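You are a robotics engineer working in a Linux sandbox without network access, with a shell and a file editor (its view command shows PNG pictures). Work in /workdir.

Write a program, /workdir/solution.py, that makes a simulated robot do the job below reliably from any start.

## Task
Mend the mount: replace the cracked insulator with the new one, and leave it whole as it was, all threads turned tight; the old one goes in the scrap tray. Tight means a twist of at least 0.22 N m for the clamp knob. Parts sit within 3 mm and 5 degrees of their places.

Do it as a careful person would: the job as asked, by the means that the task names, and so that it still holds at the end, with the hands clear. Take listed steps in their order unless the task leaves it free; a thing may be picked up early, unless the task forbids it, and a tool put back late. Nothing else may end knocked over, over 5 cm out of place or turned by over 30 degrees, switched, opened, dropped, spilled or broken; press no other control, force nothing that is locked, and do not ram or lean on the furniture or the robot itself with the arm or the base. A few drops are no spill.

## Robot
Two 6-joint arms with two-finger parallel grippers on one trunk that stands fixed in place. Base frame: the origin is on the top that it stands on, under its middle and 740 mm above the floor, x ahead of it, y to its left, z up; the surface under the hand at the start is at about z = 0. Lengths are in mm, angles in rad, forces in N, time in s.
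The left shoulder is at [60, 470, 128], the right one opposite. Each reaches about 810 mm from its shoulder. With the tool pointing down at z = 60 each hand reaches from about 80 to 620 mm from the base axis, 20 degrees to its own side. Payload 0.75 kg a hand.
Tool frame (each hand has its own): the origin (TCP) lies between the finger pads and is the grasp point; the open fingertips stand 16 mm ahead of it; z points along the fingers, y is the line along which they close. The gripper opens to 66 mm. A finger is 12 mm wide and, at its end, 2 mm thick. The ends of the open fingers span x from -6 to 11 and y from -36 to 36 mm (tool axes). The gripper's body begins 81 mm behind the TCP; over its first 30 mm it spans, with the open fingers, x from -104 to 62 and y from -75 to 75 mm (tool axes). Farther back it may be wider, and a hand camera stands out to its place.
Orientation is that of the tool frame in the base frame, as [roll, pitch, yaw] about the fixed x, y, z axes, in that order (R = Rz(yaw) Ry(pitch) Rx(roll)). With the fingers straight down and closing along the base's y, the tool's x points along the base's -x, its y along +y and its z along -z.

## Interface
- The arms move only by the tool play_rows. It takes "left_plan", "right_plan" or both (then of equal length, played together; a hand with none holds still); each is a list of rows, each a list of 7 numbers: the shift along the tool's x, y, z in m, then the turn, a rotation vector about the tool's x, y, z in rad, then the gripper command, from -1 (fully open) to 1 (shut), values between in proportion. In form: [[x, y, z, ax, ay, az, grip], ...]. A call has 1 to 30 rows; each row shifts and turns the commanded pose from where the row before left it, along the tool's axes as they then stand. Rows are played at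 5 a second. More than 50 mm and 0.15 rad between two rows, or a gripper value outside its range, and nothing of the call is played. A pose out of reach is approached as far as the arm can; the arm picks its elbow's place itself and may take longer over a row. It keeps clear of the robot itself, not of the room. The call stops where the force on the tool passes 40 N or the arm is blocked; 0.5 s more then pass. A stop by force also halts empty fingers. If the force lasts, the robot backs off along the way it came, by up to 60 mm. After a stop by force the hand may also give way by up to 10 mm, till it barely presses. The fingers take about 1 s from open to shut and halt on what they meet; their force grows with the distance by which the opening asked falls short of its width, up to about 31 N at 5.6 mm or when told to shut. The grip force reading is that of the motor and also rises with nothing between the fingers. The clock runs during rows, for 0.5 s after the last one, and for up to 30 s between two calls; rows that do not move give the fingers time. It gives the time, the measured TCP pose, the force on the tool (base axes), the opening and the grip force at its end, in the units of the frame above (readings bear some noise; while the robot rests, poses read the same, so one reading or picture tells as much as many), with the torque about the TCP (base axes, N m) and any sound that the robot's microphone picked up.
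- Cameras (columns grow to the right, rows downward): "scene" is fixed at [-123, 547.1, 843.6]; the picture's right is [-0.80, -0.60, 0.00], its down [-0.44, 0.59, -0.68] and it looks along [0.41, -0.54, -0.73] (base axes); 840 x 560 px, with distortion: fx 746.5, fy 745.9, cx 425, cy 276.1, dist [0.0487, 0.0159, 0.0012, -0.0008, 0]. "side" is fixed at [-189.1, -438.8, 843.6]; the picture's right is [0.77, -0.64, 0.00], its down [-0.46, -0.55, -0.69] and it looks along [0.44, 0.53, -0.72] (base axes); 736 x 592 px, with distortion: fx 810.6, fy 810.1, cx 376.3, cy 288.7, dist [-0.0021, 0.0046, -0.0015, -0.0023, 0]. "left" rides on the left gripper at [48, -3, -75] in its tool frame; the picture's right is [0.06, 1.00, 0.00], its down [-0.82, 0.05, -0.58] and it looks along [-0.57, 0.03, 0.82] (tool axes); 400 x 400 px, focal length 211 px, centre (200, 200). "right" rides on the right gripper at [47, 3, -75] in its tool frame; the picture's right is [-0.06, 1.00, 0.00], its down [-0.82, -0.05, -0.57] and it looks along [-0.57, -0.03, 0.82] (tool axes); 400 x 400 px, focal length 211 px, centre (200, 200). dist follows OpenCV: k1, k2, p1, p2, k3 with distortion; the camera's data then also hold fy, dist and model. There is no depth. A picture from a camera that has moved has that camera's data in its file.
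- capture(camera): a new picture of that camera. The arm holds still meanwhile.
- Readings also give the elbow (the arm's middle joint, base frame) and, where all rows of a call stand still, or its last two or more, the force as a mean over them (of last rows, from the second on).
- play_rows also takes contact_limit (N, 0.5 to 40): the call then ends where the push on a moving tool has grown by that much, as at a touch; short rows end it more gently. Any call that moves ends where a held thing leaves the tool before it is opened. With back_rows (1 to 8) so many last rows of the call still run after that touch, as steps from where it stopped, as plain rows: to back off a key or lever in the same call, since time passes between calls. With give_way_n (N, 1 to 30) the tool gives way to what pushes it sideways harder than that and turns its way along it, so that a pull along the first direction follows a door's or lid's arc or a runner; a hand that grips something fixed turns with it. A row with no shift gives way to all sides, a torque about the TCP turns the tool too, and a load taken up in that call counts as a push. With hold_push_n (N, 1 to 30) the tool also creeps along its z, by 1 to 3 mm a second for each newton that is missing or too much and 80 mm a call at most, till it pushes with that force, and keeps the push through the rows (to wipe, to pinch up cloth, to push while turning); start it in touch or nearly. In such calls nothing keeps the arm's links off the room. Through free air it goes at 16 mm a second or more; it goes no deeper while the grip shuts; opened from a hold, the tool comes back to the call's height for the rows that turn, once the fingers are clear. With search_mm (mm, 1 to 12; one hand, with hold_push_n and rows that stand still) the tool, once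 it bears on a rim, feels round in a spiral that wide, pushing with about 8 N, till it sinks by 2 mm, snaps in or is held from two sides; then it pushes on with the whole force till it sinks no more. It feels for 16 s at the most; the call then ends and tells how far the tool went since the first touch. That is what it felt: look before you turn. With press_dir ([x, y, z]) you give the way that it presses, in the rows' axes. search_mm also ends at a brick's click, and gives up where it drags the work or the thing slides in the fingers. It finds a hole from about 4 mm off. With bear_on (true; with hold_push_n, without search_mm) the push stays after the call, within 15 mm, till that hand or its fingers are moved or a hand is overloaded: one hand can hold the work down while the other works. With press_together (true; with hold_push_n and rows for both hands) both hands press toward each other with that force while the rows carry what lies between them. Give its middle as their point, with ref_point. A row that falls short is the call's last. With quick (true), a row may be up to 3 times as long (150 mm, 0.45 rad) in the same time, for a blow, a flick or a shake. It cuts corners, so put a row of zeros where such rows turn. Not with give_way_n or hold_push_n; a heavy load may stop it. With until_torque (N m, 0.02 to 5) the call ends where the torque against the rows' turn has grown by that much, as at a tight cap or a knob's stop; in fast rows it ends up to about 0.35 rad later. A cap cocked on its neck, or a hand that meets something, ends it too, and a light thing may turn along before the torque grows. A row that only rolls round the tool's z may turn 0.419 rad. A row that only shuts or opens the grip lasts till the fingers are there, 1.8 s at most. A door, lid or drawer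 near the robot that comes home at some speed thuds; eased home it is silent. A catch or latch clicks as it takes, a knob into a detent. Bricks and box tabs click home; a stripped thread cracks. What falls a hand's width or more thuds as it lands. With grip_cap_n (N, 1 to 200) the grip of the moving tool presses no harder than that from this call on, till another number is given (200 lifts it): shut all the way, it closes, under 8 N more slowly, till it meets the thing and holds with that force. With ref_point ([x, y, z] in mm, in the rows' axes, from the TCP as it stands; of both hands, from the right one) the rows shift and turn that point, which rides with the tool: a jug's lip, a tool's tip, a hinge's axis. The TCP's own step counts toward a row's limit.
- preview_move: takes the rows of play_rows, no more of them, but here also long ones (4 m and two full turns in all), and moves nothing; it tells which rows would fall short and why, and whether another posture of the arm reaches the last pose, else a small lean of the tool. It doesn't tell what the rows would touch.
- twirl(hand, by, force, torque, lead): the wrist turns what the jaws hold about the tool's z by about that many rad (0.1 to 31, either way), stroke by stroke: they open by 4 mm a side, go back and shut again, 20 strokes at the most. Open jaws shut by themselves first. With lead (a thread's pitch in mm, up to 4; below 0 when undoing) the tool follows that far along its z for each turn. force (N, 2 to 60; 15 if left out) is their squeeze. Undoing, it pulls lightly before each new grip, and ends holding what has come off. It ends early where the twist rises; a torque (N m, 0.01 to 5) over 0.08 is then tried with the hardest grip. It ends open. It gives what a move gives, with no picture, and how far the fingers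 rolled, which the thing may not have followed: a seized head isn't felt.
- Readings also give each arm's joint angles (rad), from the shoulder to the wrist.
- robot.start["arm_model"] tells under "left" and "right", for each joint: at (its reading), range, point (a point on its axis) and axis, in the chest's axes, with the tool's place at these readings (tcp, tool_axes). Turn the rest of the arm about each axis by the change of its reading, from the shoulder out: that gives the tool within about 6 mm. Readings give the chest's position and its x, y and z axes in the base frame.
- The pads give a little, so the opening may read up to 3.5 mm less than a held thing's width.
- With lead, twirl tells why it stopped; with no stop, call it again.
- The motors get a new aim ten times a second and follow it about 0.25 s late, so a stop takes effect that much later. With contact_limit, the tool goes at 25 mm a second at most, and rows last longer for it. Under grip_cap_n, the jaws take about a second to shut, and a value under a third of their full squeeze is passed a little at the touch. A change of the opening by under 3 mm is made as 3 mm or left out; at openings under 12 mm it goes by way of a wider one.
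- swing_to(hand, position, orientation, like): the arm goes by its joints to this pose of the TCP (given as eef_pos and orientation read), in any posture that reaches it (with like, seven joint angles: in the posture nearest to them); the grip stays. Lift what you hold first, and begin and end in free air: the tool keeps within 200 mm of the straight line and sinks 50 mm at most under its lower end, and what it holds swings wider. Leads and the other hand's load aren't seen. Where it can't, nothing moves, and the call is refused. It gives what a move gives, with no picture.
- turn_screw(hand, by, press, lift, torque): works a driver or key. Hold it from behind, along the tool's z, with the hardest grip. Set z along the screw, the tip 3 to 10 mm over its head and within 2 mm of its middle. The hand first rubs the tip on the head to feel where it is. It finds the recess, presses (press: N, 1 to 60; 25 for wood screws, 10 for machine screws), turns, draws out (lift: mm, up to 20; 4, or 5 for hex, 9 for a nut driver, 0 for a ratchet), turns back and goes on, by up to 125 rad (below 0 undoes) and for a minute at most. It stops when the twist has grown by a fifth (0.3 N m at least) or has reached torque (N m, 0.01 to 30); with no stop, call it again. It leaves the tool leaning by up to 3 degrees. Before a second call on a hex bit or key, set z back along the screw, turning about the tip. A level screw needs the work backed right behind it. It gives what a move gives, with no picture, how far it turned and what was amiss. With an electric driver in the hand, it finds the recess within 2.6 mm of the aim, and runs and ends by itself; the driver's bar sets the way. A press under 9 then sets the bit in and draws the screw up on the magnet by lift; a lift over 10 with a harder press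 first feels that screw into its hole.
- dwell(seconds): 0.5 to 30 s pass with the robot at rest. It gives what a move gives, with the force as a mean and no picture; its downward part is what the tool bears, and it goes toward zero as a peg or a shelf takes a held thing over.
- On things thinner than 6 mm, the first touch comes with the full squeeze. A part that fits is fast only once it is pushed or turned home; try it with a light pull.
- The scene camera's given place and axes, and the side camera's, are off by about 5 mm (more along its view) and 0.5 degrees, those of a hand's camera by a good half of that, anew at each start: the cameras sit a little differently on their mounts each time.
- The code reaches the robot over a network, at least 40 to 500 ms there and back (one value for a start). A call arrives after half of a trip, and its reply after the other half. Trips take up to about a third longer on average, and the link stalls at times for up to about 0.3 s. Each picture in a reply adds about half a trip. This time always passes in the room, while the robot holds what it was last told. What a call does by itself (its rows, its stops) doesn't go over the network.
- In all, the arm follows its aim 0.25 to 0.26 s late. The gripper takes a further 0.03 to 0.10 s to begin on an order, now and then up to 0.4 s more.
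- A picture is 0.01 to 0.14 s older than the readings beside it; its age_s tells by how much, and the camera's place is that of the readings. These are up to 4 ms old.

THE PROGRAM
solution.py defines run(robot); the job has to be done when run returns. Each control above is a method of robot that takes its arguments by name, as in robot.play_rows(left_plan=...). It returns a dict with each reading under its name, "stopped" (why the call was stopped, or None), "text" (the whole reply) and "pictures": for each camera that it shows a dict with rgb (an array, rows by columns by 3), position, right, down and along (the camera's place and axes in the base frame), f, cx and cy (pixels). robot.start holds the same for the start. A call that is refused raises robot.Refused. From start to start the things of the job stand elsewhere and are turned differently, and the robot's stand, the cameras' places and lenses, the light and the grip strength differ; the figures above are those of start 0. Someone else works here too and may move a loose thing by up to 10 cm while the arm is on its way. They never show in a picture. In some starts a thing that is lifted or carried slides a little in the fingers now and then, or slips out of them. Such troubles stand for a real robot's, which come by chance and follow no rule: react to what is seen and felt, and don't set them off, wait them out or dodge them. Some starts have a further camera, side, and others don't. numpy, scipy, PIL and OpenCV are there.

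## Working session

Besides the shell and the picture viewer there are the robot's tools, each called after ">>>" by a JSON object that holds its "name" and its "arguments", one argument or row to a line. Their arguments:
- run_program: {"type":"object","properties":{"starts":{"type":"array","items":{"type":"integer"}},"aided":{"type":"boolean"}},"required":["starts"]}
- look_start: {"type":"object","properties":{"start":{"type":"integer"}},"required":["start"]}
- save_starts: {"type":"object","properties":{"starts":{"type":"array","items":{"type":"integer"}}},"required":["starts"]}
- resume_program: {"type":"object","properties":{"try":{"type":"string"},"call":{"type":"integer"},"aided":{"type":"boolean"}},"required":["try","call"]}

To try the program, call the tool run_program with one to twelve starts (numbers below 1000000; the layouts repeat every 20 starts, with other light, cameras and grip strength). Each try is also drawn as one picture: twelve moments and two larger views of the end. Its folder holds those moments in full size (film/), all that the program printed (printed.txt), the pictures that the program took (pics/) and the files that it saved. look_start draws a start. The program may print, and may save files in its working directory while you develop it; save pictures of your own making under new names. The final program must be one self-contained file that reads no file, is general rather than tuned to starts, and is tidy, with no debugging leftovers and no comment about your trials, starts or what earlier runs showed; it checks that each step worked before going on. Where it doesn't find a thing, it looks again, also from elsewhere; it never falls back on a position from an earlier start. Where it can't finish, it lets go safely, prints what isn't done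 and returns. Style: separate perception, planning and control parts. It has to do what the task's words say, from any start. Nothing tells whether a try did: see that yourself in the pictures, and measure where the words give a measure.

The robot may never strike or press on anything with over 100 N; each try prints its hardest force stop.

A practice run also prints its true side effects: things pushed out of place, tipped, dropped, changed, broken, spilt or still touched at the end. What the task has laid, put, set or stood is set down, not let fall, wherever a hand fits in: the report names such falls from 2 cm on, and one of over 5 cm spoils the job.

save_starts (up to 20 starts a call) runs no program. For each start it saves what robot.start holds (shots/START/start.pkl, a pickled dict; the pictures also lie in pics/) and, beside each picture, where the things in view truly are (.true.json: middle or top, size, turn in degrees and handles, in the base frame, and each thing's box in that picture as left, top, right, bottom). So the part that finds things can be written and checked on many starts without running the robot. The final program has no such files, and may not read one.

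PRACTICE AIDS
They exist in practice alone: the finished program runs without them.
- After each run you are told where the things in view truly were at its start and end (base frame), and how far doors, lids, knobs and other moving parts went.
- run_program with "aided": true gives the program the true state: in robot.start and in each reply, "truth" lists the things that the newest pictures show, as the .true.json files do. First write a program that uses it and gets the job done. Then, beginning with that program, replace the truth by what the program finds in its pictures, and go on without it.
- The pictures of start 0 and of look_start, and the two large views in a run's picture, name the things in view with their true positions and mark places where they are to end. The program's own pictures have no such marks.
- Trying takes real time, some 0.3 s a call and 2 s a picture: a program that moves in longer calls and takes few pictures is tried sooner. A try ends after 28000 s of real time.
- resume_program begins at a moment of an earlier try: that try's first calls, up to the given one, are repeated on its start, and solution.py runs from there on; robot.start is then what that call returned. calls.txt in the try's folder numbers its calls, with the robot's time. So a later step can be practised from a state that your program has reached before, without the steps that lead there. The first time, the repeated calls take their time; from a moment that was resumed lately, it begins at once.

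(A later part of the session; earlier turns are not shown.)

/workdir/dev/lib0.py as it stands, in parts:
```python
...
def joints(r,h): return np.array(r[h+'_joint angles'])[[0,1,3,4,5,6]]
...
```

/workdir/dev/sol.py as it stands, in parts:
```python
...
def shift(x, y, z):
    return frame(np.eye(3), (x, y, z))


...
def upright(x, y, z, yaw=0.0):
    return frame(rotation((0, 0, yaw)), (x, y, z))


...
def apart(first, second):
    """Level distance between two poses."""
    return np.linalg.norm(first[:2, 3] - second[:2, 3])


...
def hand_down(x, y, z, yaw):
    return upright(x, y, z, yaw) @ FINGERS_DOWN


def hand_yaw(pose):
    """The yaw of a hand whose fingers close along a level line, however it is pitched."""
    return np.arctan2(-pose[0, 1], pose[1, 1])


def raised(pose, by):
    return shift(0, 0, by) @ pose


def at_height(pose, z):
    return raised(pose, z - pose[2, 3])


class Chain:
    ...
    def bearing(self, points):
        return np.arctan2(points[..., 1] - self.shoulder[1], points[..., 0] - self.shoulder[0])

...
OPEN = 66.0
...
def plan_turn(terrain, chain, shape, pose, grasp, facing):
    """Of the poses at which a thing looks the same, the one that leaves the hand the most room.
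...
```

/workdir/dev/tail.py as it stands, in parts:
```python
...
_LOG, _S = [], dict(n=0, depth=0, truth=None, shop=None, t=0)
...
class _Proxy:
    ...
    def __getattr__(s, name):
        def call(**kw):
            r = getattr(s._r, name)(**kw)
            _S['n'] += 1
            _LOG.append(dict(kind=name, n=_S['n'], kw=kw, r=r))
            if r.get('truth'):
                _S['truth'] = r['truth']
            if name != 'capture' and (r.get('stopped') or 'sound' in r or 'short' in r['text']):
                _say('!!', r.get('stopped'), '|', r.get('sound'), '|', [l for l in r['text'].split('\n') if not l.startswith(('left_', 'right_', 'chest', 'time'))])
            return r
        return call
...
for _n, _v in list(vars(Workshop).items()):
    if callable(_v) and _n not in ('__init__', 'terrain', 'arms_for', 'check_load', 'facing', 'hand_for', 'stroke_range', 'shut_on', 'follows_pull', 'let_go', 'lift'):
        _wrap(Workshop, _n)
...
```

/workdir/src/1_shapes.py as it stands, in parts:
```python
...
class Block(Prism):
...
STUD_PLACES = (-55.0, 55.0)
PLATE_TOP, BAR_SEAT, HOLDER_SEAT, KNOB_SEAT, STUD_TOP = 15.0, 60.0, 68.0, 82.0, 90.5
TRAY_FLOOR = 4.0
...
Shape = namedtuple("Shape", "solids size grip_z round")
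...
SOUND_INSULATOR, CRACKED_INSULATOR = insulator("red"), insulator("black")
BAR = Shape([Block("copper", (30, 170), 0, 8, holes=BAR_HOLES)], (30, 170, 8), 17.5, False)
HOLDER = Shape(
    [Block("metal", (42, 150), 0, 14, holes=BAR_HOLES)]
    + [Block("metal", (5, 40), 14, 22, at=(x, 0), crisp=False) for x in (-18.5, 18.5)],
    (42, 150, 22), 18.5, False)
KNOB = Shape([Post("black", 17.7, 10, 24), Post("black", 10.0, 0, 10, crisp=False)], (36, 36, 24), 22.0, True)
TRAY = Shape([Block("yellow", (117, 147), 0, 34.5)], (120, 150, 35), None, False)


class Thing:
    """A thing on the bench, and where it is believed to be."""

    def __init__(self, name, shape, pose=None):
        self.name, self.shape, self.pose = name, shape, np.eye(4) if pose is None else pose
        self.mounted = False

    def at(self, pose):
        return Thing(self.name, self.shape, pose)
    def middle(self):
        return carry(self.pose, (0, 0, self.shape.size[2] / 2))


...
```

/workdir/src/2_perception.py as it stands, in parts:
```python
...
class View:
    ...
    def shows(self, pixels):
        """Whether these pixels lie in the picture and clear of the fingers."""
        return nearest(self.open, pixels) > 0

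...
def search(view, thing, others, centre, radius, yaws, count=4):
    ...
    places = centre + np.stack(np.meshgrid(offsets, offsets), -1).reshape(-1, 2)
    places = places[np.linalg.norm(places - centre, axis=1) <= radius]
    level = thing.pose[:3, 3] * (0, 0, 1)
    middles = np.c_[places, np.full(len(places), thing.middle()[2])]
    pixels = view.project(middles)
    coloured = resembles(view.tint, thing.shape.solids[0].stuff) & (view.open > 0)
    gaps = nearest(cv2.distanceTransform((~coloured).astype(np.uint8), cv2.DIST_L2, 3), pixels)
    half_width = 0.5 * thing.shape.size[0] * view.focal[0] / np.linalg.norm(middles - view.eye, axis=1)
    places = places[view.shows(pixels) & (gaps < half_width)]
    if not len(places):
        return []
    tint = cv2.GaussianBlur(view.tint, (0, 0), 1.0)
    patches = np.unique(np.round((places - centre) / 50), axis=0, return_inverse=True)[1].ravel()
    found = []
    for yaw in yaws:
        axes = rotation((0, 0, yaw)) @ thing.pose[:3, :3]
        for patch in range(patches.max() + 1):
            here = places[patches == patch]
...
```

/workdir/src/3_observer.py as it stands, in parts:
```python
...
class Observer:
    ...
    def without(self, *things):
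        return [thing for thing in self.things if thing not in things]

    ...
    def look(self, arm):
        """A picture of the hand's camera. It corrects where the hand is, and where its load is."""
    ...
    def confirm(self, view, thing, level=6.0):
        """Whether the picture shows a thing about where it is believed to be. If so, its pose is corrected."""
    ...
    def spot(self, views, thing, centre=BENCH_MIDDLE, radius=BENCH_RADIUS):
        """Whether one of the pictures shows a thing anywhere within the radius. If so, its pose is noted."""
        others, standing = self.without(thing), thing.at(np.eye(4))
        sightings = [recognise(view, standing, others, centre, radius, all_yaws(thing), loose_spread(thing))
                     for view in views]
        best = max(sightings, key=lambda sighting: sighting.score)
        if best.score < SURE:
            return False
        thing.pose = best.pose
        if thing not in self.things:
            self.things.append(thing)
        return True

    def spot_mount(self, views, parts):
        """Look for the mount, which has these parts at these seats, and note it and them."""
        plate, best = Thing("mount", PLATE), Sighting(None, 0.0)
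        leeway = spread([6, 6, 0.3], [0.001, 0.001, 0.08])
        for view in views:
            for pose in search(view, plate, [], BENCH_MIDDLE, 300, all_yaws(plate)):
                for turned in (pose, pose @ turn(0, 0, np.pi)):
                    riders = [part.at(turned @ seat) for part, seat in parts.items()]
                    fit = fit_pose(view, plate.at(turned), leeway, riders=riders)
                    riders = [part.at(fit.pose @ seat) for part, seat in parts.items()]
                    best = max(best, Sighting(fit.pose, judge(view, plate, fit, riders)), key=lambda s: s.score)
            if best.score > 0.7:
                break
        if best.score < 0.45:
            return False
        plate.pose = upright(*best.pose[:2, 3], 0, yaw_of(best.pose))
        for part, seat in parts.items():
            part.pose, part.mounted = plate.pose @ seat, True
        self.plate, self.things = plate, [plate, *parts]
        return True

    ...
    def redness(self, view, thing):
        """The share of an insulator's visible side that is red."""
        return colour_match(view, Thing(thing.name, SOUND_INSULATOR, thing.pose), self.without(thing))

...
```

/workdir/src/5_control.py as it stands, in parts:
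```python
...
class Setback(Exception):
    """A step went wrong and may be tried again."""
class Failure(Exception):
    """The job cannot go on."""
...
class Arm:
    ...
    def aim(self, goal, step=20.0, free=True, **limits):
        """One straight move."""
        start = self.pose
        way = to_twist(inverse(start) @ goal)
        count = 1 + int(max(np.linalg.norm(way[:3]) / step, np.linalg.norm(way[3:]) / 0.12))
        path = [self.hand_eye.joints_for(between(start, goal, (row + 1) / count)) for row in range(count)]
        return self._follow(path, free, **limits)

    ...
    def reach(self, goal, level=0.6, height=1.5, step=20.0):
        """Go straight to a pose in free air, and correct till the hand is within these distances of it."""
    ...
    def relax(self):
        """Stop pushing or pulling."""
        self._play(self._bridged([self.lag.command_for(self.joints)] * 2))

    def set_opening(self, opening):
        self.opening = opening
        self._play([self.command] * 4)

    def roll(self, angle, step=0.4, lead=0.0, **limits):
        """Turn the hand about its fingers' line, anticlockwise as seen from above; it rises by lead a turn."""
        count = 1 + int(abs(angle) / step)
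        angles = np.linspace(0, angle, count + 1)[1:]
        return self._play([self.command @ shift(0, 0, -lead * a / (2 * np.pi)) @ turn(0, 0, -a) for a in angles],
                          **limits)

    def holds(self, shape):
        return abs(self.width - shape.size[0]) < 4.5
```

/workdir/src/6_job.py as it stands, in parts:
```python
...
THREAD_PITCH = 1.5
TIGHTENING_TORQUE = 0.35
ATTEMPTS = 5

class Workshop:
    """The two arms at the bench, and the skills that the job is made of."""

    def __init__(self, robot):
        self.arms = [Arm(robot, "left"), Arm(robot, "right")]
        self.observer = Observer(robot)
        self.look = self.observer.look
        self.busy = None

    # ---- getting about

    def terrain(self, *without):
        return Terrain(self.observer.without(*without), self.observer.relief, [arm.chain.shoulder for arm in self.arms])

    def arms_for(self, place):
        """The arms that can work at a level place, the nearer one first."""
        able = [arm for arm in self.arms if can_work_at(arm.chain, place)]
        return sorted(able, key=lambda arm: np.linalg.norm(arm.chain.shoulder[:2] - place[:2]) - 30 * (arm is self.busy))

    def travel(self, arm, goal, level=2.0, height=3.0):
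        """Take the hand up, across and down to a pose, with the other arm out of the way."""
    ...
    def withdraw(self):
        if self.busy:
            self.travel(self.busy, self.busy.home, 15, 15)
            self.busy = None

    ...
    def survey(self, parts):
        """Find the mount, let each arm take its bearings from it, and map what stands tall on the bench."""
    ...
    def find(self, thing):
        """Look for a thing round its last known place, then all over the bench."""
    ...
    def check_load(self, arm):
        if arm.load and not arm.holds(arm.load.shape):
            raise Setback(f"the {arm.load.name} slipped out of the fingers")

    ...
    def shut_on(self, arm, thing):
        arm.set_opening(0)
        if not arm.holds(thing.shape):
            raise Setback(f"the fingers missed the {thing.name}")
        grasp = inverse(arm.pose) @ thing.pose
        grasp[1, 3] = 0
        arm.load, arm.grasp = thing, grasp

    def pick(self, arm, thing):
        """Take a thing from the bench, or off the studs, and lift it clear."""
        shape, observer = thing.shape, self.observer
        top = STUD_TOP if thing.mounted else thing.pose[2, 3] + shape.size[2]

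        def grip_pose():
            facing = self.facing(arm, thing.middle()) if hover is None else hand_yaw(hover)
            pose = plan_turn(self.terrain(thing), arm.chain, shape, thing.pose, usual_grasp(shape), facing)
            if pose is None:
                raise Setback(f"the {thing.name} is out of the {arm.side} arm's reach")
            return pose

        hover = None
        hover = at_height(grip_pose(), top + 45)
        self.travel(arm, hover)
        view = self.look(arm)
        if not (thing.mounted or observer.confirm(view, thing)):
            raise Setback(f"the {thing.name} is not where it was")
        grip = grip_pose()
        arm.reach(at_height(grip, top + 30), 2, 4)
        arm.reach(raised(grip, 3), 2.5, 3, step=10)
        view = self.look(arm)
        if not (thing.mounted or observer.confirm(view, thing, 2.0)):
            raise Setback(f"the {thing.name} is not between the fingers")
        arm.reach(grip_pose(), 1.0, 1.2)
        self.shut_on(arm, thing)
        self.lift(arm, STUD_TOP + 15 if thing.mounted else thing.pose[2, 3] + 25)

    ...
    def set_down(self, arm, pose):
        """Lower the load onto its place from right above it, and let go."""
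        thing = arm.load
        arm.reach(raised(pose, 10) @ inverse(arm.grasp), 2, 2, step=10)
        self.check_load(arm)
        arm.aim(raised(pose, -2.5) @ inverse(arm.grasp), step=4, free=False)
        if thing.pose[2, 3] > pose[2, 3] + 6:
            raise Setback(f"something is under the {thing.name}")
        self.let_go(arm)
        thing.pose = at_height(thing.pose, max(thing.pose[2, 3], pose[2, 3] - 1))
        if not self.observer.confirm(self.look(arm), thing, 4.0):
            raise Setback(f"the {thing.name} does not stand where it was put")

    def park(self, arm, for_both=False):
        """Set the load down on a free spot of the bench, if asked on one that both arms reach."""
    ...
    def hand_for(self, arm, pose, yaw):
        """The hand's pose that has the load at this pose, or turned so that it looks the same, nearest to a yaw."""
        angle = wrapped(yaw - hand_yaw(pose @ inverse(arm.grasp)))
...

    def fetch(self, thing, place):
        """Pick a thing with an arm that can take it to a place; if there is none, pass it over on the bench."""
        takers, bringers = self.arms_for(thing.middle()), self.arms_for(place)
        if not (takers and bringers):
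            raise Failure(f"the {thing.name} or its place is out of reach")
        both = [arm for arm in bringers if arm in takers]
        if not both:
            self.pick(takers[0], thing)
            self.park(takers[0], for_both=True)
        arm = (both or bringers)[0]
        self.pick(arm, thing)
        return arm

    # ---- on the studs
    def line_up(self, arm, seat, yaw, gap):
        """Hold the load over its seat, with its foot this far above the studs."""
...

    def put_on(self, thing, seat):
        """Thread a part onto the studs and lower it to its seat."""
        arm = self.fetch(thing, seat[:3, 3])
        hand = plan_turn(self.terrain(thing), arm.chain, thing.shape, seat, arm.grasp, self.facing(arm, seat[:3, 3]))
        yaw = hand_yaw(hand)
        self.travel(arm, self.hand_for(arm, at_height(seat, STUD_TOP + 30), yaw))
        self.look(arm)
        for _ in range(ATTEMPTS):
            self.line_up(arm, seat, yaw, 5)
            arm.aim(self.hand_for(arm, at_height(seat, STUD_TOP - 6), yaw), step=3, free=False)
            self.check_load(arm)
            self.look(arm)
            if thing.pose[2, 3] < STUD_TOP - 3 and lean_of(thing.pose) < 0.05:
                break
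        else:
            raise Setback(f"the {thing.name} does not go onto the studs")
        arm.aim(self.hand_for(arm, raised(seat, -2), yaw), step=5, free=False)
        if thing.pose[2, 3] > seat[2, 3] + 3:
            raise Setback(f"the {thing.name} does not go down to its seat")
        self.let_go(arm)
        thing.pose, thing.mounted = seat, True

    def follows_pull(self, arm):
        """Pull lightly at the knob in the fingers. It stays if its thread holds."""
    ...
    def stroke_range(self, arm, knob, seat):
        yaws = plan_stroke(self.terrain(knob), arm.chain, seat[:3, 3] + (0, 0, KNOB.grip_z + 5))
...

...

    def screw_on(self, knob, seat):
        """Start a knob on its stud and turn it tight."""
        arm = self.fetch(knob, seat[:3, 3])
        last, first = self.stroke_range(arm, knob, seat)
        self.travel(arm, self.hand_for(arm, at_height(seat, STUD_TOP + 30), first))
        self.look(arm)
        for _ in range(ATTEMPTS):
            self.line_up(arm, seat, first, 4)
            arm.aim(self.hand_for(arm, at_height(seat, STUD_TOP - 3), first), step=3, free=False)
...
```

```bash
cd /workdir && python - <<'EOF'
p='src/1_shapes.py'; s=open(p).read()
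s=s.replace('''TRAY = Shape([Block("yellow", (117, 147), 0, 34.5)], (120, 150, 35), None, False)''',
'''TRAY = Shape(
    [Block("yellow", (117, 147), 0, TRAY_FLOOR)]
    + [Block("yellow", (5, 147), 0, 34.5, at=(x, 0)) for x in (-56, 56)]
    + [Block("yellow", (117, 5), 0, 34.5, at=(0, y)) for y in (-71, 71)],
    (120, 150, 35), None, False)''')
s=s.replace('''        self.mounted = False

    def at(''','''        self.seat = None       # its pose on the mount, if it is a part of it
        self.mounted = False   # it is on the studs
        self.lost = False      # it is no longer at its pose

    def at(''')
open(p,'w').write(s)

p='src/3_observer.py'; s=open(p).read()
s=s.replace('''            part.pose, part.mounted = plate.pose @ seat, True''','''            part.pose = part.seat = plate.pose @ seat
            part.mounted = True''')
s=s.replace('''        thing.pose = best.pose
        if thing not in self.things:''','''        thing.pose, thing.lost = best.pose, False
        if thing not in self.things:''')
s=s.replace('''        return [thing for thing in self.things if thing not in things]''','''        return [thing for thing in self.things if thing not in things and not thing.lost]''')
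open(p,'w').write(s)

p='src/2_perception.py'; s=open(p).read()
s=s.replace('''    places = places[view.shows(pixels) & (gaps < half_width)]
''','''    taken = [np.linalg.norm(middles - other.middle(), axis=1) < 32 for other in others if other.shape is thing.shape]
    places = places[view.shows(pixels) & (gaps < half_width) & ~np.any(taken, axis=0)]
''')
open(p,'w').write(s)

p='src/6_job.py'; s=open(p).read()
s=s.replace('''TIGHTENING_TORQUE = 0.35
''','''SEATING_TWIST = 0.15   # N m; a rise by this much tells that a knob has met the holder
TIGHT_TWIST = 0.40     # N m as read: the 0.22 that are asked, the wrist's own friction and a margin
''')
s=s.replace('''    # ---- getting about
''','''    def persist(self, step, *things):
        """Do a step. After a setback, get clear and do what is left of it."""
        setback = None
        for _ in range(ATTEMPTS):
            try:
                if setback:
                    self.get_clear()
                return step(*things)
            except Setback as error:
                setback = error
                print(f"Setback: {setback}.")
        raise Failure(setback)

    # ---- getting about

    def get_clear(self):
        arm = self.busy
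        if arm is None:
            return
        arm.relax()
        if arm.load and not arm.holds(arm.load.shape):
            arm.load.lost, arm.load = True, None
        if arm.load is None:
            arm.set_opening(OPEN)
        arm.reach(at_height(arm.pose, max(arm.pose[2, 3], 150)), 5, 8, step=10)
''')
s=s.replace('''        if not (thing.mounted or observer.confirm(view, thing)):
            raise''','''        if not (thing.mounted or observer.confirm(view, thing)):
            thing.lost = True
            raise''')
s=s.replace('''        if not (thing.mounted or observer.confirm(view, thing, 2.0)):
            raise''','''        if not (thing.mounted or observer.confirm(view, thing, 2.0)):
            thing.lost = True
            raise''')
s=s.replace('''        if not self.observer.confirm(self.look(arm), thing, 4.0):
            raise''','''        if not self.observer.confirm(self.look(arm), thing, 4.0):
            thing.lost = True
            raise''')
s=s.replace('''        takers, bringers = self.arms_for(thing.middle()), self.arms_for(place)
        if not (takers and bringers):
            raise Failure(f"the {thing.name} or its place is out of reach")
        both = [arm for arm in bringers if arm in takers]
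        if not both:
            self.pick(takers[0], thing)
            self.park(takers[0], for_both=True)
        arm = (both or bringers)[0]
        self.pick(arm, thing)
        return arm
''','''        if thing.lost:
            self.find(thing)
        takers, bringers = self.arms_for(thing.middle()), self.arms_for(place)
        arm = self.bearer(thing)
        if not (bringers and (takers or arm)):
            raise Failure(f"the {thing.name} or its place is out of reach")
        if arm is None:
            arm = [*(able for able in bringers if able in takers), *takers][0]
            self.pick(arm, thing)
        if arm not in bringers:
            self.park(arm, for_both=True)
            arm = bringers[0]
            self.pick(arm, thing)
        return arm

    def bearer(self, thing):
        return next((arm for arm in self.arms if arm.load is thing), None)
''')
s=s.replace('''    def put_on(self, thing, seat):
        """Thread a part onto the studs and lower it to its seat."""
''','''    def put_on(self, thing):
        """Thread a part onto the studs and lower it to its seat."""
        seat = thing.seat
''')
s=s[:s.index('    def screw_on')]+'''    def start_thread(self, knob):
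        """Set a knob on its stud and turn it till its thread holds."""
        seat = knob.seat
        arm = self.fetch(knob, seat[:3, 3])
        last, first = self.stroke_range(arm, knob, seat)
        self.travel(arm, self.hand_for(arm, at_height(seat, STUD_TOP + 30), first))
        self.look(arm)
        for _ in range(ATTEMPTS):
            self.line_up(arm, seat, first, 4)
            arm.aim(self.hand_for(arm, at_height(seat, STUD_TOP - 3), first), step=3, free=False)
            arm.roll(last - first, 0.25, THREAD_PITCH)
            self.check_load(arm)
            if not self.follows_pull(arm):
                arm.load, knob.pose, knob.mounted = None, at_height(seat, STUD_TOP - 2), True
                arm.set_opening(52)
                arm.roll(first - last)
                return
            arm.reach(raised(arm.pose, 5), 3, 3)
            arm.roll(first - last)
        raise Setback(f"the {knob.name} does not take its thread")

    def turn_down(self, arm, angle):
        """One clockwise stroke with the knob in the fingers. Gives how far it went, and whether the knob is tight."""
        start = arm.joints[5]
        if arm.roll(-angle, 0.15, THREAD_PITCH, until_torque=SEATING_TWIST):
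            while abs(arm.joints[5] - start) < angle and arm.torque[2] < TIGHT_TWIST:
                arm.roll(-0.06, rest=2)
        return abs(arm.joints[5] - start), arm.torque[2] >= TIGHT_TWIST

    def screw_on(self, knob):
        """Put a knob on its stud and turn it tight."""
        if not knob.mounted:
            self.start_thread(knob)
        seat = knob.seat
        arm = self.arms_for(seat[:3, 3])[0] if self.busy is None else self.busy
        last, first = self.stroke_range(arm, knob, seat)
        if apart(arm.pose, seat) > 8 or arm.pose[2, 3] > STUD_TOP + 40:
            self.travel(arm, hand_down(*seat[:2, 3], STUD_TOP + 55, first))
        for _ in range(int(60 / (first - last))):
            arm.reach(hand_down(*seat[:2, 3], knob.pose[2, 3] + KNOB.grip_z, first), 1.0, 2, step=10)
            self.shut_on(arm, knob)
            arm.load = None
            turned, tight = self.turn_down(arm, first - last)
            knob.pose = at_height(seat, max(KNOB_SEAT, knob.pose[2, 3] - THREAD_PITCH * turned / (2 * np.pi)))
            if tight:
                print(f"The {knob.name} is tight: the wrist reads {arm.torque[2]:.2f} N m.")
                knob.pose = seat
                arm.set_opening(OPEN)
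                return arm.reach(raised(arm.pose, 45), 4, 6, step=10)
            arm.set_opening(52)
            arm.roll(turned)
        raise Failure(f"the {knob.name} does not get tight")

    def take_off(self, thing):
        if thing.lost:
            self.find(thing)
        if thing.mounted:
            arm = self.arms_for(thing.middle())[0]
            (self.unscrew if thing.shape is KNOB else self.pick)(arm, thing)
        if self.bearer(thing):
            self.park(self.bearer(thing))

    def scrap(self, thing, tray):
        if tray.lost:
            self.find(tray)
        arm = self.fetch(thing, tray.middle())
        pose = upright(*tray.pose[:2, 3], TRAY_FLOOR)
        hand = plan_turn(self.terrain(thing), arm.chain, thing.shape, pose, arm.grasp, arm.chain.bearing(tray.middle()))
        self.travel(arm, raised(hand, 90))
        if not self.observer.confirm(self.look(arm), tray):
            tray.lost = True
            raise Setback("the tray is not where it was")
        self.set_down(arm, self.hand_for(arm, upright(*tray.pose[:2, 3], TRAY_FLOOR), hand_yaw(hand)) @ arm.grasp)


def run(robot):
    shop = Workshop(robot)
    observer = shop.observer
    knobs = [Thing("clamp knob", KNOB) for _ in STUD_PLACES]
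    insulators = [Thing("insulator", SOUND_INSULATOR) for _ in STUD_PLACES]
    bar, holder = Thing("feed bar", BAR), Thing("holder", HOLDER)
    seats = {bar: shift(0, 0, BAR_SEAT), holder: shift(0, 0, HOLDER_SEAT)}
    for knob, old, y in zip(knobs, insulators, STUD_PLACES):
        seats.update({knob: shift(0, y, KNOB_SEAT), old: shift(0, y, PLATE_TOP)})
    views = shop.survey(seats)
    spare, tray = Thing("new insulator", SOUND_INSULATOR), Thing("scrap tray", TRAY)
    for thing in (spare, tray):
        if not observer.spot(views, thing):
            shop.find(thing)
    reds = [np.mean([observer.redness(view, old) for view in views]) for old in insulators]
    print(reds)
    cracked = insulators[np.argmin(reds)]
    cracked.name, cracked.shape, spare.seat = "cracked insulator", CRACKED_INSULATOR, cracked.seat
    for part in (*knobs, holder, bar):
        shop.persist(shop.take_off, part)
    shop.persist(shop.scrap, cracked, tray)
    for part in (spare, bar, holder):
        shop.persist(shop.put_on, part)
    for knob in knobs:
        shop.persist(shop.screw_on, knob)
    shop.withdraw()
'''
open(p,'w').write(s)

p='src/5_control.py'; s=open(p).read()
s=s.replace('''    def roll(self, angle, step=0.4, lead=0.0, **limits):''','''    def roll(self, angle, step=0.4, lead=0.0, rest=0, **limits):''')
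s=s.replace('''        angles = np.linspace(0, angle, count + 1)[1:]
''','''        angles = [*np.linspace(0, angle, count + 1)[1:], *[angle] * rest]
''')
open(p,'w').write(s)
p='dev/tail.py'; s=open(p).read()
s=s.replace("'let_go', 'lift')","'let_go', 'lift', 'persist', 'bearer', 'turn_down', 'line_up', 'fetch')")
s=s.replace("[l for l in r['text'].split('\\n') if not l.startswith(('left_', 'right_', 'chest', 'time'))]","[l for l in r['text'].split('\\n') if not l.startswith(('left', 'right', 'chest', 'time', 'stopped'))]")
s=s.replace("""            _LOG.append(dict(kind=name""","""            if 'time' in r: _S['t'] = r['time']
            _LOG.append(dict(kind=name""")
open(p,'w').write(s)
EOF
python dev/build.py tail && python -c "import solution"
```

```text
(no output)
```

>>> {"name": "run_program", "arguments": {
  "starts": [0,1,2,3,4,5],
  "aided": true
}}

```text
start 0: the program ran to its end; ended at 25 s after 10 calls; force stops 0; side effects: none; picture: runs/016_start0/film.png
truly, at the start (base frame, mm): insulator middle [173.0, 208.0, 23.0], turned -57.0 degrees; insulator middle [230.0, -5.0, 38.0], turned -90.0 degrees; copper feed bar middle [230.0, 50.0, 64.0], turned -90.0 degrees; electrode holder middle [230.0, 50.0, 79.0], turned -90.0 degrees; clamp knob middle [230.0, 105.0, 94.0], turned -90.0 degrees; clamp knob middle [230.0, -5.0, 94.0], turned -90.0 degrees; cracked insulator middle [230.0, 105.0, 38.0], turned -90.0 degrees; scrap tray top [339.0, -162.0, 4.0], turned -119.0 degrees; scrap tray middle [339.0, -162.0, 18.0], turned -119.0 degrees; leaflet middle [454.0, 168.0, 133.0], turned -90.0 degrees
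truly, at the end (base frame, mm): insulator middle [173.0, 208.0, 23.0], turned -57.0 degrees; insulator middle [230.0, -5.0, 38.0], turned -90.0 degrees; copper feed bar middle [230.0, 50.0, 64.0], turned -90.0 degrees; electrode holder middle [230.0, 50.0, 79.0], turned -90.0 degrees; clamp knob middle [230.0, 105.0, 94.0], turned -90.0 degrees; clamp knob middle [230.0, -5.0, 94.0], turned -90.0 degrees; cracked insulator middle [230.0, 105.0, 38.0], turned -90.0 degrees; scrap tray top [339.0, -162.0, 4.0], turned -119.0 degrees; scrap tray middle [339.0, -162.0, 18.0], turned -119.0 degrees; leaflet middle [454.0, 168.0, 133.0], turned -90.0 degrees
[  0] survey <6>
[  1]   fingers False 0.0 0.0 0.0 0.00 0.00 0.00
[  1]   look left (277.5 220.1 308.4 yaw -0 lean 0.6) NO 
[  3]   fingers False 0.0 0.0 0.0 0.00 0.00 0.00
[  3]   look right (287.5 -43.0 255.3 yaw -0 lean 0.7) NO 
[  6]   mount (229.1 59.0 0.0 yaw -180 lean 0.0)
[  6]   travel right (175.8 -107.7 250.0 yaw 72 lean 0.0) 10 10
[  8]   fingers True -0.6 0.3 -0.4 -0.01 -0.06 -0.08
[  8]   look right (174.1 -109.0 250.0 yaw 72 lean 0.8) NO mount 0.47/48 d 5.1 21.5 -7.0 | 1.9 -0.4 -1.1
[  8]   travel right (322.5 -89.0 250.0 yaw 122 lean 0.0) 10 10
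[ 10]   look right (322.2 -88.6 246.8 yaw 122 lean 0.4) NO mount 0.87/96 d 2.7 1.3 5.0 | -0.9 -0.4 -1.2
[ 10]   RAISED Failure the right hand's camera does not find the mount
Traceback (most recent call last):
  File "solution.py", line 1753, in run
    _run(_Proxy(robot))
    ~~~~^^^^^^^^^^^^^^^
  File "solution.py", line 1600, in run
    views = shop.survey(seats)
  File "solution.py", line 1667, in new
    r = old(self, *a, **k)
  File "solution.py", line 1297, in survey
    raise Failure(f"the {arm.side} hand's camera does not find the mount")
<run_path>.Failure: the right hand's camera does not find the mount

calls 10 cpu 7

start 1: the program ran to its end; ended at 483 s after 241 calls; force stops 0; side effects: none; picture: runs/016_start1/film.png
truly, at the start (base frame, mm): insulator middle [352.0, 257.0, 23.0], turned -142.0 degrees; insulator middle [280.0, 45.0, 38.0], turned -90.0 degrees; copper feed bar middle [280.0, 100.0, 64.0], turned -90.0 degrees; electrode holder middle [280.0, 100.0, 79.0], turned -90.0 degrees; clamp knob middle [280.0, 155.0, 94.0], turned -90.0 degrees; clamp knob middle [280.0, 45.0, 94.0], turned -90.0 degrees; cracked insulator middle [280.0, 155.0, 38.0], turned -90.0 degrees; scrap tray top [133.0, -198.0, 4.0], turned -82.0 degrees; scrap tray middle [133.0, -198.0, 18.0], turned -82.0 degrees
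truly, at the end (base frame, mm): insulator middle [352.0, 257.0, 23.0], turned -142.0 degrees; insulator middle [280.0, 45.0, 38.0], turned -90.0 degrees; copper feed bar middle [85.0, 144.0, 4.0], turned -59.0 degrees; electrode holder middle [203.0, 264.0, 11.0], turned 0.0 degrees; clamp knob middle [178.0, 157.0, 12.0], turned -176.0 degrees; clamp knob middle [384.0, 37.0, 12.0], turned 69.0 degrees; cracked insulator middle [134.0, -198.0, 27.0], turned 48.0 degrees; scrap tray top [134.0, -197.0, 4.0], turned -82.0 degrees; scrap tray middle [134.0, -197.0, 18.0], turned -82.0 degrees
223]     travel right (147.3 -194.5 90.7 yaw 60 lean 0.2)
[226]     look right (146.8 -195.6 90.7 yaw 60 lean 0.4)  mount 0.99/138 d 0.3 1.2 0.0 | 0.1 -0.0 0.0
[226]     confirm False cracked insulator 0.92/90 d -2.0 -3.6 5.4 | -0.0 -0.0 0.0 (147.4 -194.4 0.7 yaw 0 lean 0.2)  TRUE 147.8 -193.8 foot 4.0 tilt 0
[226]     RAISED Setback the cracked insulator is not where it was
Setback: the cracked insulator is not where it was.
[226] get_clear
[229] scrap cracked insulator scrap tray
[229]   find cracked insulator
[229]     travel right (120.2 -280.2 200.0 yaw 72 lean 0.0) 10 10
[231]     look right (121.7 -279.4 203.1 yaw 73 lean 0.5)  mount 0.93/105 d 0.1 0.3 -0.7 | -0.0 -0.0 -0.0
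[231]     spot cracked insulator True (147.0 -194.7 0.9 yaw 0 lean 0.1)  TRUE 147.8 -193.8 foot 4.0 tilt 0
[231]   pick right cracked insulator
[231]     travel right (147.0 -194.7 90.9 yaw 60 lean 0.1)
[233]     look right (148.1 -195.6 90.7 yaw 60 lean 0.6)  mount 0.99/139 d -0.2 1.1 0.5 | 0.2 0.0 0.1
[233]     confirm False cracked insulator 0.91/90 d -2.1 -3.4 5.4 | -0.1 0.0 0.0 (147.0 -194.7 0.9 yaw 0 lean 0.1)  TRUE 147.8 -193.8 foot 4.0 tilt 0
[233]     RAISED Setback the cracked insulator is not where it was
Setback: the cracked insulator is not where it was.
[233] get_clear
[236] scrap cracked insulator scrap tray
[236]   find cracked insulator
[236]     travel right (119.9 -280.5 200.0 yaw 72 lean 0.0) 10 10
[238]     look right (121.0 -278.1 201.8 yaw 72 lean 0.3)  mount 0.98/111 d 0.6 0.2 -0.3 | 0.0 -0.1 -0.0
[238]     spot cracked insulator True (147.0 -194.7 0.9 yaw 0 lean 0.1)  TRUE 147.8 -193.8 foot 4.0 tilt 0
[238]   pick right cracked insulator
[238]     travel right (146.9 -194.7 90.9 yaw 60 lean 0.1)
[241]     look right (146.2 -194.7 91.9 yaw 60 lean 0.3)  mount 0.99/138 d 0.2 1.0 0.2 | 0.1 0.0 0.1
[241]     confirm False cracked insulator 0.91/89 d -2.2 -3.5 5.7 | -0.2 -0.1 -0.0 (147.0 -194.7 0.9 yaw 0 lean 0.1)  TRUE 147.8 -193.8 foot 4.0 tilt 0
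[241]     RAISED Setback the cracked insulator is not where it was
Setback: the cracked insulator is not where it was.
Traceback (most recent call last):
  File "solution.py", line 1753, in run
    _run(_Proxy(robot))
    ~~~~^^^^^^^^^^^^^^^
  File "solution.py", line 1611, in run
    shop.persist(shop.scrap, cracked, tray)
    ~~~~~~~~~~~~^^^^^^^^^^^^^^^^^^^^^^^^^^^
  File "solution.py", line 1233, in persist
    raise Failure(setback)
<run_path>.Failure: the cracked insulator is not where it was

calls 241 cpu 36

start 2: the program ran to its end; ended at 588 s after 332 calls; force stops 4, the hardest at 48 N; side effects: none; picture: runs/016_start2/film.png
truly, at the start (base frame, mm): insulator middle [258.0, 328.0, 23.0], turned 98.0 degrees; insulator middle [280.0, 45.0, 38.0], turned -90.0 degrees; copper feed bar middle [280.0, 100.0, 64.0], turned -90.0 degrees; electrode holder middle [280.0, 100.0, 79.0], turned -90.0 degrees; clamp knob middle [280.0, 155.0, 94.0], turned -90.0 degrees; clamp knob middle [280.0, 45.0, 94.0], turned -90.0 degrees; cracked insulator middle [280.0, 155.0, 38.0], turned -90.0 degrees; scrap tray top [304.0, -197.0, 4.0], turned -81.0 degrees; scrap tray middle [304.0, -197.0, 18.0], turned -81.0 degrees; leaflet middle [572.0, -14.0, 133.0], turned -89.0 degrees
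truly, at the end (base frame, mm): insulator middle [279.0, 155.0, 38.0], turned 96.0 degrees; insulator middle [280.0, 45.0, 38.0], turned -90.0 degrees; copper feed bar middle [350.0, 146.0, 4.0], turned -91.0 degrees; electrode holder middle [164.0, 143.0, 11.0], turned -91.0 degrees; clamp knob middle [272.0, 264.0, 12.0], turned 171.0 degrees; clamp knob middle [392.0, 59.0, 12.0], turned 81.0 degrees; cracked insulator middle [304.0, -200.0, 27.0], turned 0.0 degrees; scrap tray top [304.0, -197.0, 4.0], turned -81.0 degrees; leaflet middle [572.0, -14.0, 133.0], turned -89.0 degrees; scrap tray middle [304.0, -197.0, 18.0], turned -81.0 degrees
 feed bar
[312]   pick left feed bar
[312]     travel left (344.7 139.4 52.8 yaw -90 lean 0.2)
[315]     look left (338.4 139.0 50.9 yaw -90 lean 0.9)  mount 0.78/111 d 3.8 1.9 -0.1 | -0.2 -0.6 -1.1
[315]     confirm True feed bar 1.00/131 d -4.5 -0.6 -0.1 | 0.2 0.1 0.9 (340.1 138.8 -0.3 yaw 1 lean 0.1)  TRUE 343.9 139.1 foot 0.0 tilt 0
[319]     !! stopped in row 3 (left hand): the force on the tool passed its limit at 42 N (the readings are from after the stop); the commanded pose is now the measured one | None | ['stops so far: 3, the hardest at 44 N']
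[319]     RAISED Setback the left hand was stopped: stopped in row 3 (left hand): the force on the tool passed its limit at 42 N (the readings are from after the stop); the commanded pose is now the measured one
Setback: the left hand was stopped: stopped in row 3 (left hand): the force on the tool passed its limit at 42 N (the readings are from after the stop); the commanded pose is now the measured one.
[319] get_clear
[323] put_on feed bar
[323]   pick left feed bar
[323]     travel left (340.1 138.8 52.7 yaw -89 lean 0.1)
[327]     look left (343.3 139.3 53.3 yaw -90 lean 0.7)  mount 0.95/78 d -2.6 -1.0 1.5 | 0.6 0.5 0.4
[327]     confirm True feed bar 1.00/196 d 4.3 0.5 -0.6 | -0.5 -0.0 -0.9 (344.4 139.4 -0.9 yaw -0 lean 0.5)  TRUE 343.9 139.1 foot 0.0 tilt 0
[332]     !! stopped in row 3 (left hand): the force on the tool passed its limit at 48 N (the readings are from after the stop); the commanded pose is now the measured one | None | ['stops so far: 4, the hardest at 48 N']
[332]     RAISED Setback the left hand was stopped: stopped in row 3 (left hand): the force on the tool passed its limit at 48 N (the readings are from after the stop); the commanded pose is now the measured one
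Setback: the left hand was stopped: stopped in row 3 (left hand): the force on the tool passed its limit at 48 N (the readings are from after the stop); the commanded pose is now the measured one.
Traceback (most recent call last):
  File "solution.py", line 1753, in run
    _run(_Proxy(robot))
    ~~~~^^^^^^^^^^^^^^^
  File "solution.py", line 1613, in run
    shop.persist(shop.put_on, part)
    ~~~~~~~~~~~~^^^^^^^^^^^^^^^^^^^
  File "solution.py", line 1233, in persist
    raise Failure(setback)
<run_path>.Failure: the left hand was stopped: stopped in row 3 (left hand): the force on the tool passed its limit at 48 N (the readings are from after the stop); the commanded pose is now the measured one

calls 332 cpu 47

start 3: the program ran to its end; ended at 18 s after 8 calls; force stops 0; side effects: none; picture: runs/016_start3/film.png
truly, at the start (base frame, mm): insulator middle [136.0, 242.0, 23.0], turned -79.0 degrees; insulator middle [230.0, 95.0, 38.0], turned -90.0 degrees; copper feed bar middle [230.0, 150.0, 64.0], turned -90.0 degrees; electrode holder middle [230.0, 150.0, 79.0], turned -90.0 degrees; clamp knob middle [230.0, 205.0, 94.0], turned -90.0 degrees; clamp knob middle [230.0, 95.0, 94.0], turned -90.0 degrees; cracked insulator middle [230.0, 205.0, 38.0], turned -90.0 degrees; scrap tray top [113.0, -168.0, 4.0], turned -124.0 degrees; leaflet middle [482.0, 27.0, 133.0], turned -87.0 degrees
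truly, at the end (base frame, mm): insulator middle [136.0, 242.0, 23.0], turned -79.0 degrees; insulator middle [230.0, 95.0, 38.0], turned -90.0 degrees; copper feed bar middle [230.0, 150.0, 64.0], turned -90.0 degrees; electrode holder middle [230.0, 150.0, 79.0], turned -90.0 degrees; clamp knob middle [230.0, 205.0, 94.0], turned -90.0 degrees; clamp knob middle [230.0, 95.0, 94.0], turned -90.0 degrees; cracked insulator middle [230.0, 205.0, 38.0], turned -90.0 degrees; scrap tray top [113.0, -168.0, 4.0], turned -124.0 degrees; scrap tray middle [113.0, -168.0, 18.0], turned -124.0 degrees; leaflet middle [482.0, 27.0, 133.0], turned -87.0 degrees
[  0] survey <6>
[  1]   fingers True -2.6 -0.4 4.1 0.03 -0.15 -0.14
[  1]   look left (291.7 335.2 257.2 yaw 0 lean 0.5) NO 
[  3]   fingers True 1.5 0.4 -1.2 0.03 0.09 0.04
[  3]   look right (300.4 -470.3 325.9 yaw 0 lean 0.6) NO 
[  6]   mount (233.8 156.3 0.0 yaw -0 lean 0.0)
[  6]   travel right (187.0 -12.3 250.0 yaw 74 lean 0.0) 10 10
[  8]   look right (187.7 -11.5 241.5 yaw 75 lean 1.3) NO mount 0.30/41 d -60.7 -10.2 -4.9 | -1.3 3.1 4.3
[  8]   RAISED Failure the right hand's camera does not find the mount
Traceback (most recent call last):
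  File "solution.py", line 1753, in run
    _run(_Proxy(robot))
    ~~~~^^^^^^^^^^^^^^^
  File "solution.py", line 1600, in run
    views = shop.survey(seats)
  File "solution.py", line 1667, in new
    r = old(self, *a, **k)
  File "solution.py", line 1297, in survey
    raise Failure(f"the {arm.side} hand's camera does not find the mount")
<run_path>.Failure: the right hand's camera does not find the mount

calls 8 cpu 6

start 4: the program ran to its end; ended at 450 s after 245 calls; force stops 0; side effects: none; picture: runs/016_start4/film.png
truly, at the start (base frame, mm): insulator middle [339.0, 143.0, 23.0], turned 161.0 degrees; insulator middle [230.0, 95.0, 38.0], turned -90.0 degrees; copper feed bar middle [230.0, 150.0, 64.0], turned -90.0 degrees; electrode holder middle [230.0, 150.0, 79.0], turned -90.0 degrees; clamp knob middle [230.0, 205.0, 94.0], turned -90.0 degrees; clamp knob middle [230.0, 95.0, 94.0], turned -90.0 degrees; cracked insulator middle [230.0, 205.0, 38.0], turned -90.0 degrees; scrap tray top [251.0, -195.0, 4.0], turned -59.0 degrees; scrap tray middle [251.0, -195.0, 18.0], turned -59.0 degrees
truly, at the end (base frame, mm): insulator middle [339.0, 143.0, 23.0], turned 161.0 degrees; insulator middle [230.0, 95.0, 38.0], turned -90.0 degrees; copper feed bar middle [62.0, 147.0, 4.0], turned -31.0 degrees; electrode holder middle [348.0, 266.0, 11.0], turned -60.0 degrees; clamp knob middle [133.0, 206.0, 12.0], turned -134.0 degrees; clamp knob middle [349.0, 73.0, 12.0], turned 142.0 degrees; cracked insulator middle [251.0, -194.0, 27.0], turned -30.0 degrees; scrap tray top [252.0, -194.0, 4.0], turned -59.0 degrees; scrap tray middle [252.0, -194.0, 18.0], turned -59.0 degrees; leaflet middle [536.0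, 87.0, 133.0], turned -97.0 degrees
   travel right (254.1 -192.4 90.4 yaw 75 lean 0.2)
[229]     look right (254.8 -191.7 90.3 yaw 75 lean 0.2)  mount 0.99/80 d 0.2 0.6 -0.4 | -0.0 -0.1 -0.1
[229]     confirm False cracked insulator 0.94/77 d -1.1 -3.3 4.6 | 0.4 -0.4 -0.0 (254.0 -192.3 0.4 yaw -0 lean 0.2)  TRUE 253.3 -192.1 foot 4.0 tilt 0
[229]     RAISED Setback the cracked insulator is not where it was
Setback: the cracked insulator is not where it was.
[229] get_clear
[232] scrap cracked insulator scrap tray
[232]   find cracked insulator
[232]     travel right (173.9 -307.2 200.0 yaw 55 lean 0.0) 10 10
[234]     look right (173.1 -306.4 201.3 yaw 55 lean 0.8)  mount 0.92/33 d -0.6 0.4 0.4 | 0.0 0.1 0.0
[234]     spot cracked insulator True (254.6 -192.1 0.2 yaw -0 lean 0.1)  TRUE 253.3 -192.1 foot 4.0 tilt 0
[234]   pick right cracked insulator
[234]     travel right (254.6 -192.1 90.2 yaw 75 lean 0.1)
[237]     look right (254.9 -191.3 90.4 yaw 75 lean 0.0)  mount 0.99/72 d -0.0 0.3 -0.3 | -0.0 -0.1 0.0
[237]     confirm False cracked insulator 0.93/76 d -1.7 -3.3 4.6 | 0.4 -0.3 -0.0 (254.6 -192.1 0.2 yaw -0 lean 0.1)  TRUE 253.3 -192.1 foot 4.0 tilt 0
[237]     RAISED Setback the cracked insulator is not where it was
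Setback: the cracked insulator is not where it was.
[237] get_clear
[240] scrap cracked insulator scrap tray
[240]   find cracked insulator
[240]     travel right (174.3 -306.8 200.0 yaw 55 lean 0.0) 10 10
[242]     look right (173.1 -305.2 201.3 yaw 56 lean 0.4)  mount 0.97/36 d -0.6 0.5 0.3 | 0.0 -0.0 0.0
[242]     spot cracked insulator True (254.3 -192.5 0.4 yaw -0 lean 0.1)  TRUE 253.3 -192.1 foot 4.0 tilt 0
[242]   pick right cracked insulator
[242]     travel right (254.3 -192.6 90.4 yaw 75 lean 0.1)
[245]     look right (254.0 -192.4 90.2 yaw 75 lean 0.1)  mount 0.99/76 d -0.0 0.4 -0.2 | 0.0 -0.1 -0.0
[245]     confirm False cracked insulator 0.93/78 d -1.5 -3.0 4.4 | 0.4 -0.3 -0.0 (254.3 -192.5 0.4 yaw -0 lean 0.1)  TRUE 253.3 -192.1 foot 4.0 tilt 0
[245]     RAISED Setback the cracked insulator is not where it was
Setback: the cracked insulator is not where it was.
Traceback (most recent call last):
  File "solution.py", line 1753, in run
    _run(_Proxy(robot))
    ~~~~^^^^^^^^^^^^^^^
  File "solution.py", line 1611, in run
    shop.persist(shop.scrap, cracked, tray)
    ~~~~~~~~~~~~^^^^^^^^^^^^^^^^^^^^^^^^^^^
  File "solution.py", line 1233, in persist
    raise Failure(setback)
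<run_path>.Failure: the cracked insulator is not where it was

calls 245 cpu 45

start 5: the program ran to its end; ended at 487 s after 267 calls; force stops 0; side effects: none; picture: runs/016_start5/film.png
truly, at the start (base frame, mm): insulator middle [90.0, 129.0, 23.0], turned -96.0 degrees; insulator middle [230.0, 95.0, 38.0], turned -90.0 degrees; copper feed bar middle [230.0, 150.0, 64.0], turned -90.0 degrees; electrode holder middle [230.0, 150.0, 79.0], turned -90.0 degrees; clamp knob middle [230.0, 205.0, 94.0], turned -90.0 degrees; clamp knob middle [230.0, 95.0, 94.0], turned -90.0 degrees; cracked insulator middle [230.0, 205.0, 38.0], turned -90.0 degrees; scrap tray top [204.0, -194.0, 4.0], turned -59.0 degrees; leaflet middle [451.0, 176.0, 133.0], turned -71.0 degrees; scrap tray middle [204.0, -194.0, 18.0], turned -59.0 degrees
truly, at the end (base frame, mm): insulator middle [90.0, 129.0, 23.0], turned -96.0 degrees; insulator middle [230.0, 95.0, 38.0], turned -90.0 degrees; copper feed bar middle [54.0, 247.0, 4.0], turned -90.0 degrees; electrode holder middle [230.0, -27.0, 11.0], turned 0.0 degrees; clamp knob middle [244.0, 309.0, 12.0], turned 136.0 degrees; clamp knob middle [111.0, 199.0, 12.0], turned 146.0 degrees; cracked insulator middle [203.0, -193.0, 27.0], turned -15.0 degrees; scrap tray top [204.0, -194.0, 4.0], turned -59.0 degrees; scrap tray middle [204.0, -194.0, 18.0], turned -59.0 degrees; leaflet middle [451.0, 176.0, 133.0], turned -71.0 degrees
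 travel right (201.9 -198.6 90.6 yaw 75 lean 0.1)
[249]     look right (202.2 -198.5 91.4 yaw 75 lean 0.2)  mount 0.99/109 d -1.4 -0.1 -0.5 | 0.1 -0.0 0.0
[249]     confirm False cracked insulator 0.93/88 d -0.7 -3.3 4.5 | 0.3 -0.3 0.0 (201.8 -198.5 0.6 yaw -0 lean 0.1)  TRUE 201.7 -197.2 foot 4.0 tilt 0
[249]     RAISED Setback the cracked insulator is not where it was
Setback: the cracked insulator is not where it was.
[249] get_clear
[252] scrap cracked insulator scrap tray
[252]   find cracked insulator
[252]     travel right (160.2 -278.3 200.0 yaw 62 lean 0.0) 10 10
[254]     look right (157.0 -279.0 202.8 yaw 63 lean 0.9)  mount 0.92/103 d 1.1 0.9 -0.5 | 0.0 -0.0 -0.1
[254]     spot cracked insulator True (202.1 -198.5 0.7 yaw -0 lean 0.1)  TRUE 201.7 -197.2 foot 4.0 tilt 0
[254]   pick right cracked insulator
[254]     travel right (202.1 -198.6 90.7 yaw 75 lean 0.1)
[259]     look right (202.6 -198.9 91.4 yaw 75 lean 0.1)  mount 0.99/109 d -1.1 0.0 -0.3 | 0.1 -0.0 0.0
[259]     confirm False cracked insulator 0.93/88 d -1.0 -3.2 4.6 | 0.4 -0.3 -0.0 (202.1 -198.5 0.7 yaw -0 lean 0.1)  TRUE 201.7 -197.2 foot 4.0 tilt 0
[259]     RAISED Setback the cracked insulator is not where it was
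Setback: the cracked insulator is not where it was.
[259] get_clear
[262] scrap cracked insulator scrap tray
[262]   find cracked insulator
[262]     travel right (160.4 -278.3 200.0 yaw 62 lean 0.0) 10 10
[264]     look right (159.2 -278.0 202.1 yaw 63 lean 0.7)  mount 0.91/104 d 0.8 0.7 0.5 | 0.1 0.0 -0.1
[264]     spot cracked insulator True (202.4 -198.3 0.6 yaw -0 lean 0.1)  TRUE 201.7 -197.2 foot 4.0 tilt 0
[264]   pick right cracked insulator
[264]     travel right (202.5 -198.3 90.6 yaw 60 lean 0.1)
[267]     look right (201.0 -200.5 91.1 yaw 60 lean 0.1)  mount 1.00/57 d -0.1 0.8 -0.9 | -0.1 -0.0 0.0
[267]     confirm False cracked insulator 0.92/89 d -1.5 -4.0 4.7 | 0.2 -0.2 0.0 (202.4 -198.3 0.6 yaw -0 lean 0.1)  TRUE 201.7 -197.2 foot 4.0 tilt 0
[267]     RAISED Setback the cracked insulator is not where it was
Setback: the cracked insulator is not where it was.
Traceback (most recent call last):
  File "solution.py", line 1753, in run
    _run(_Proxy(robot))
    ~~~~^^^^^^^^^^^^^^^
  File "solution.py", line 1611, in run
    shop.persist(shop.scrap, cracked, tray)
    ~~~~~~~~~~~~^^^^^^^^^^^^^^^^^^^^^^^^^^^
  File "solution.py", line 1233, in persist
    raise Failure(setback)
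<run_path>.Failure: the cracked insulator is not where it was

calls 267 cpu 42
```

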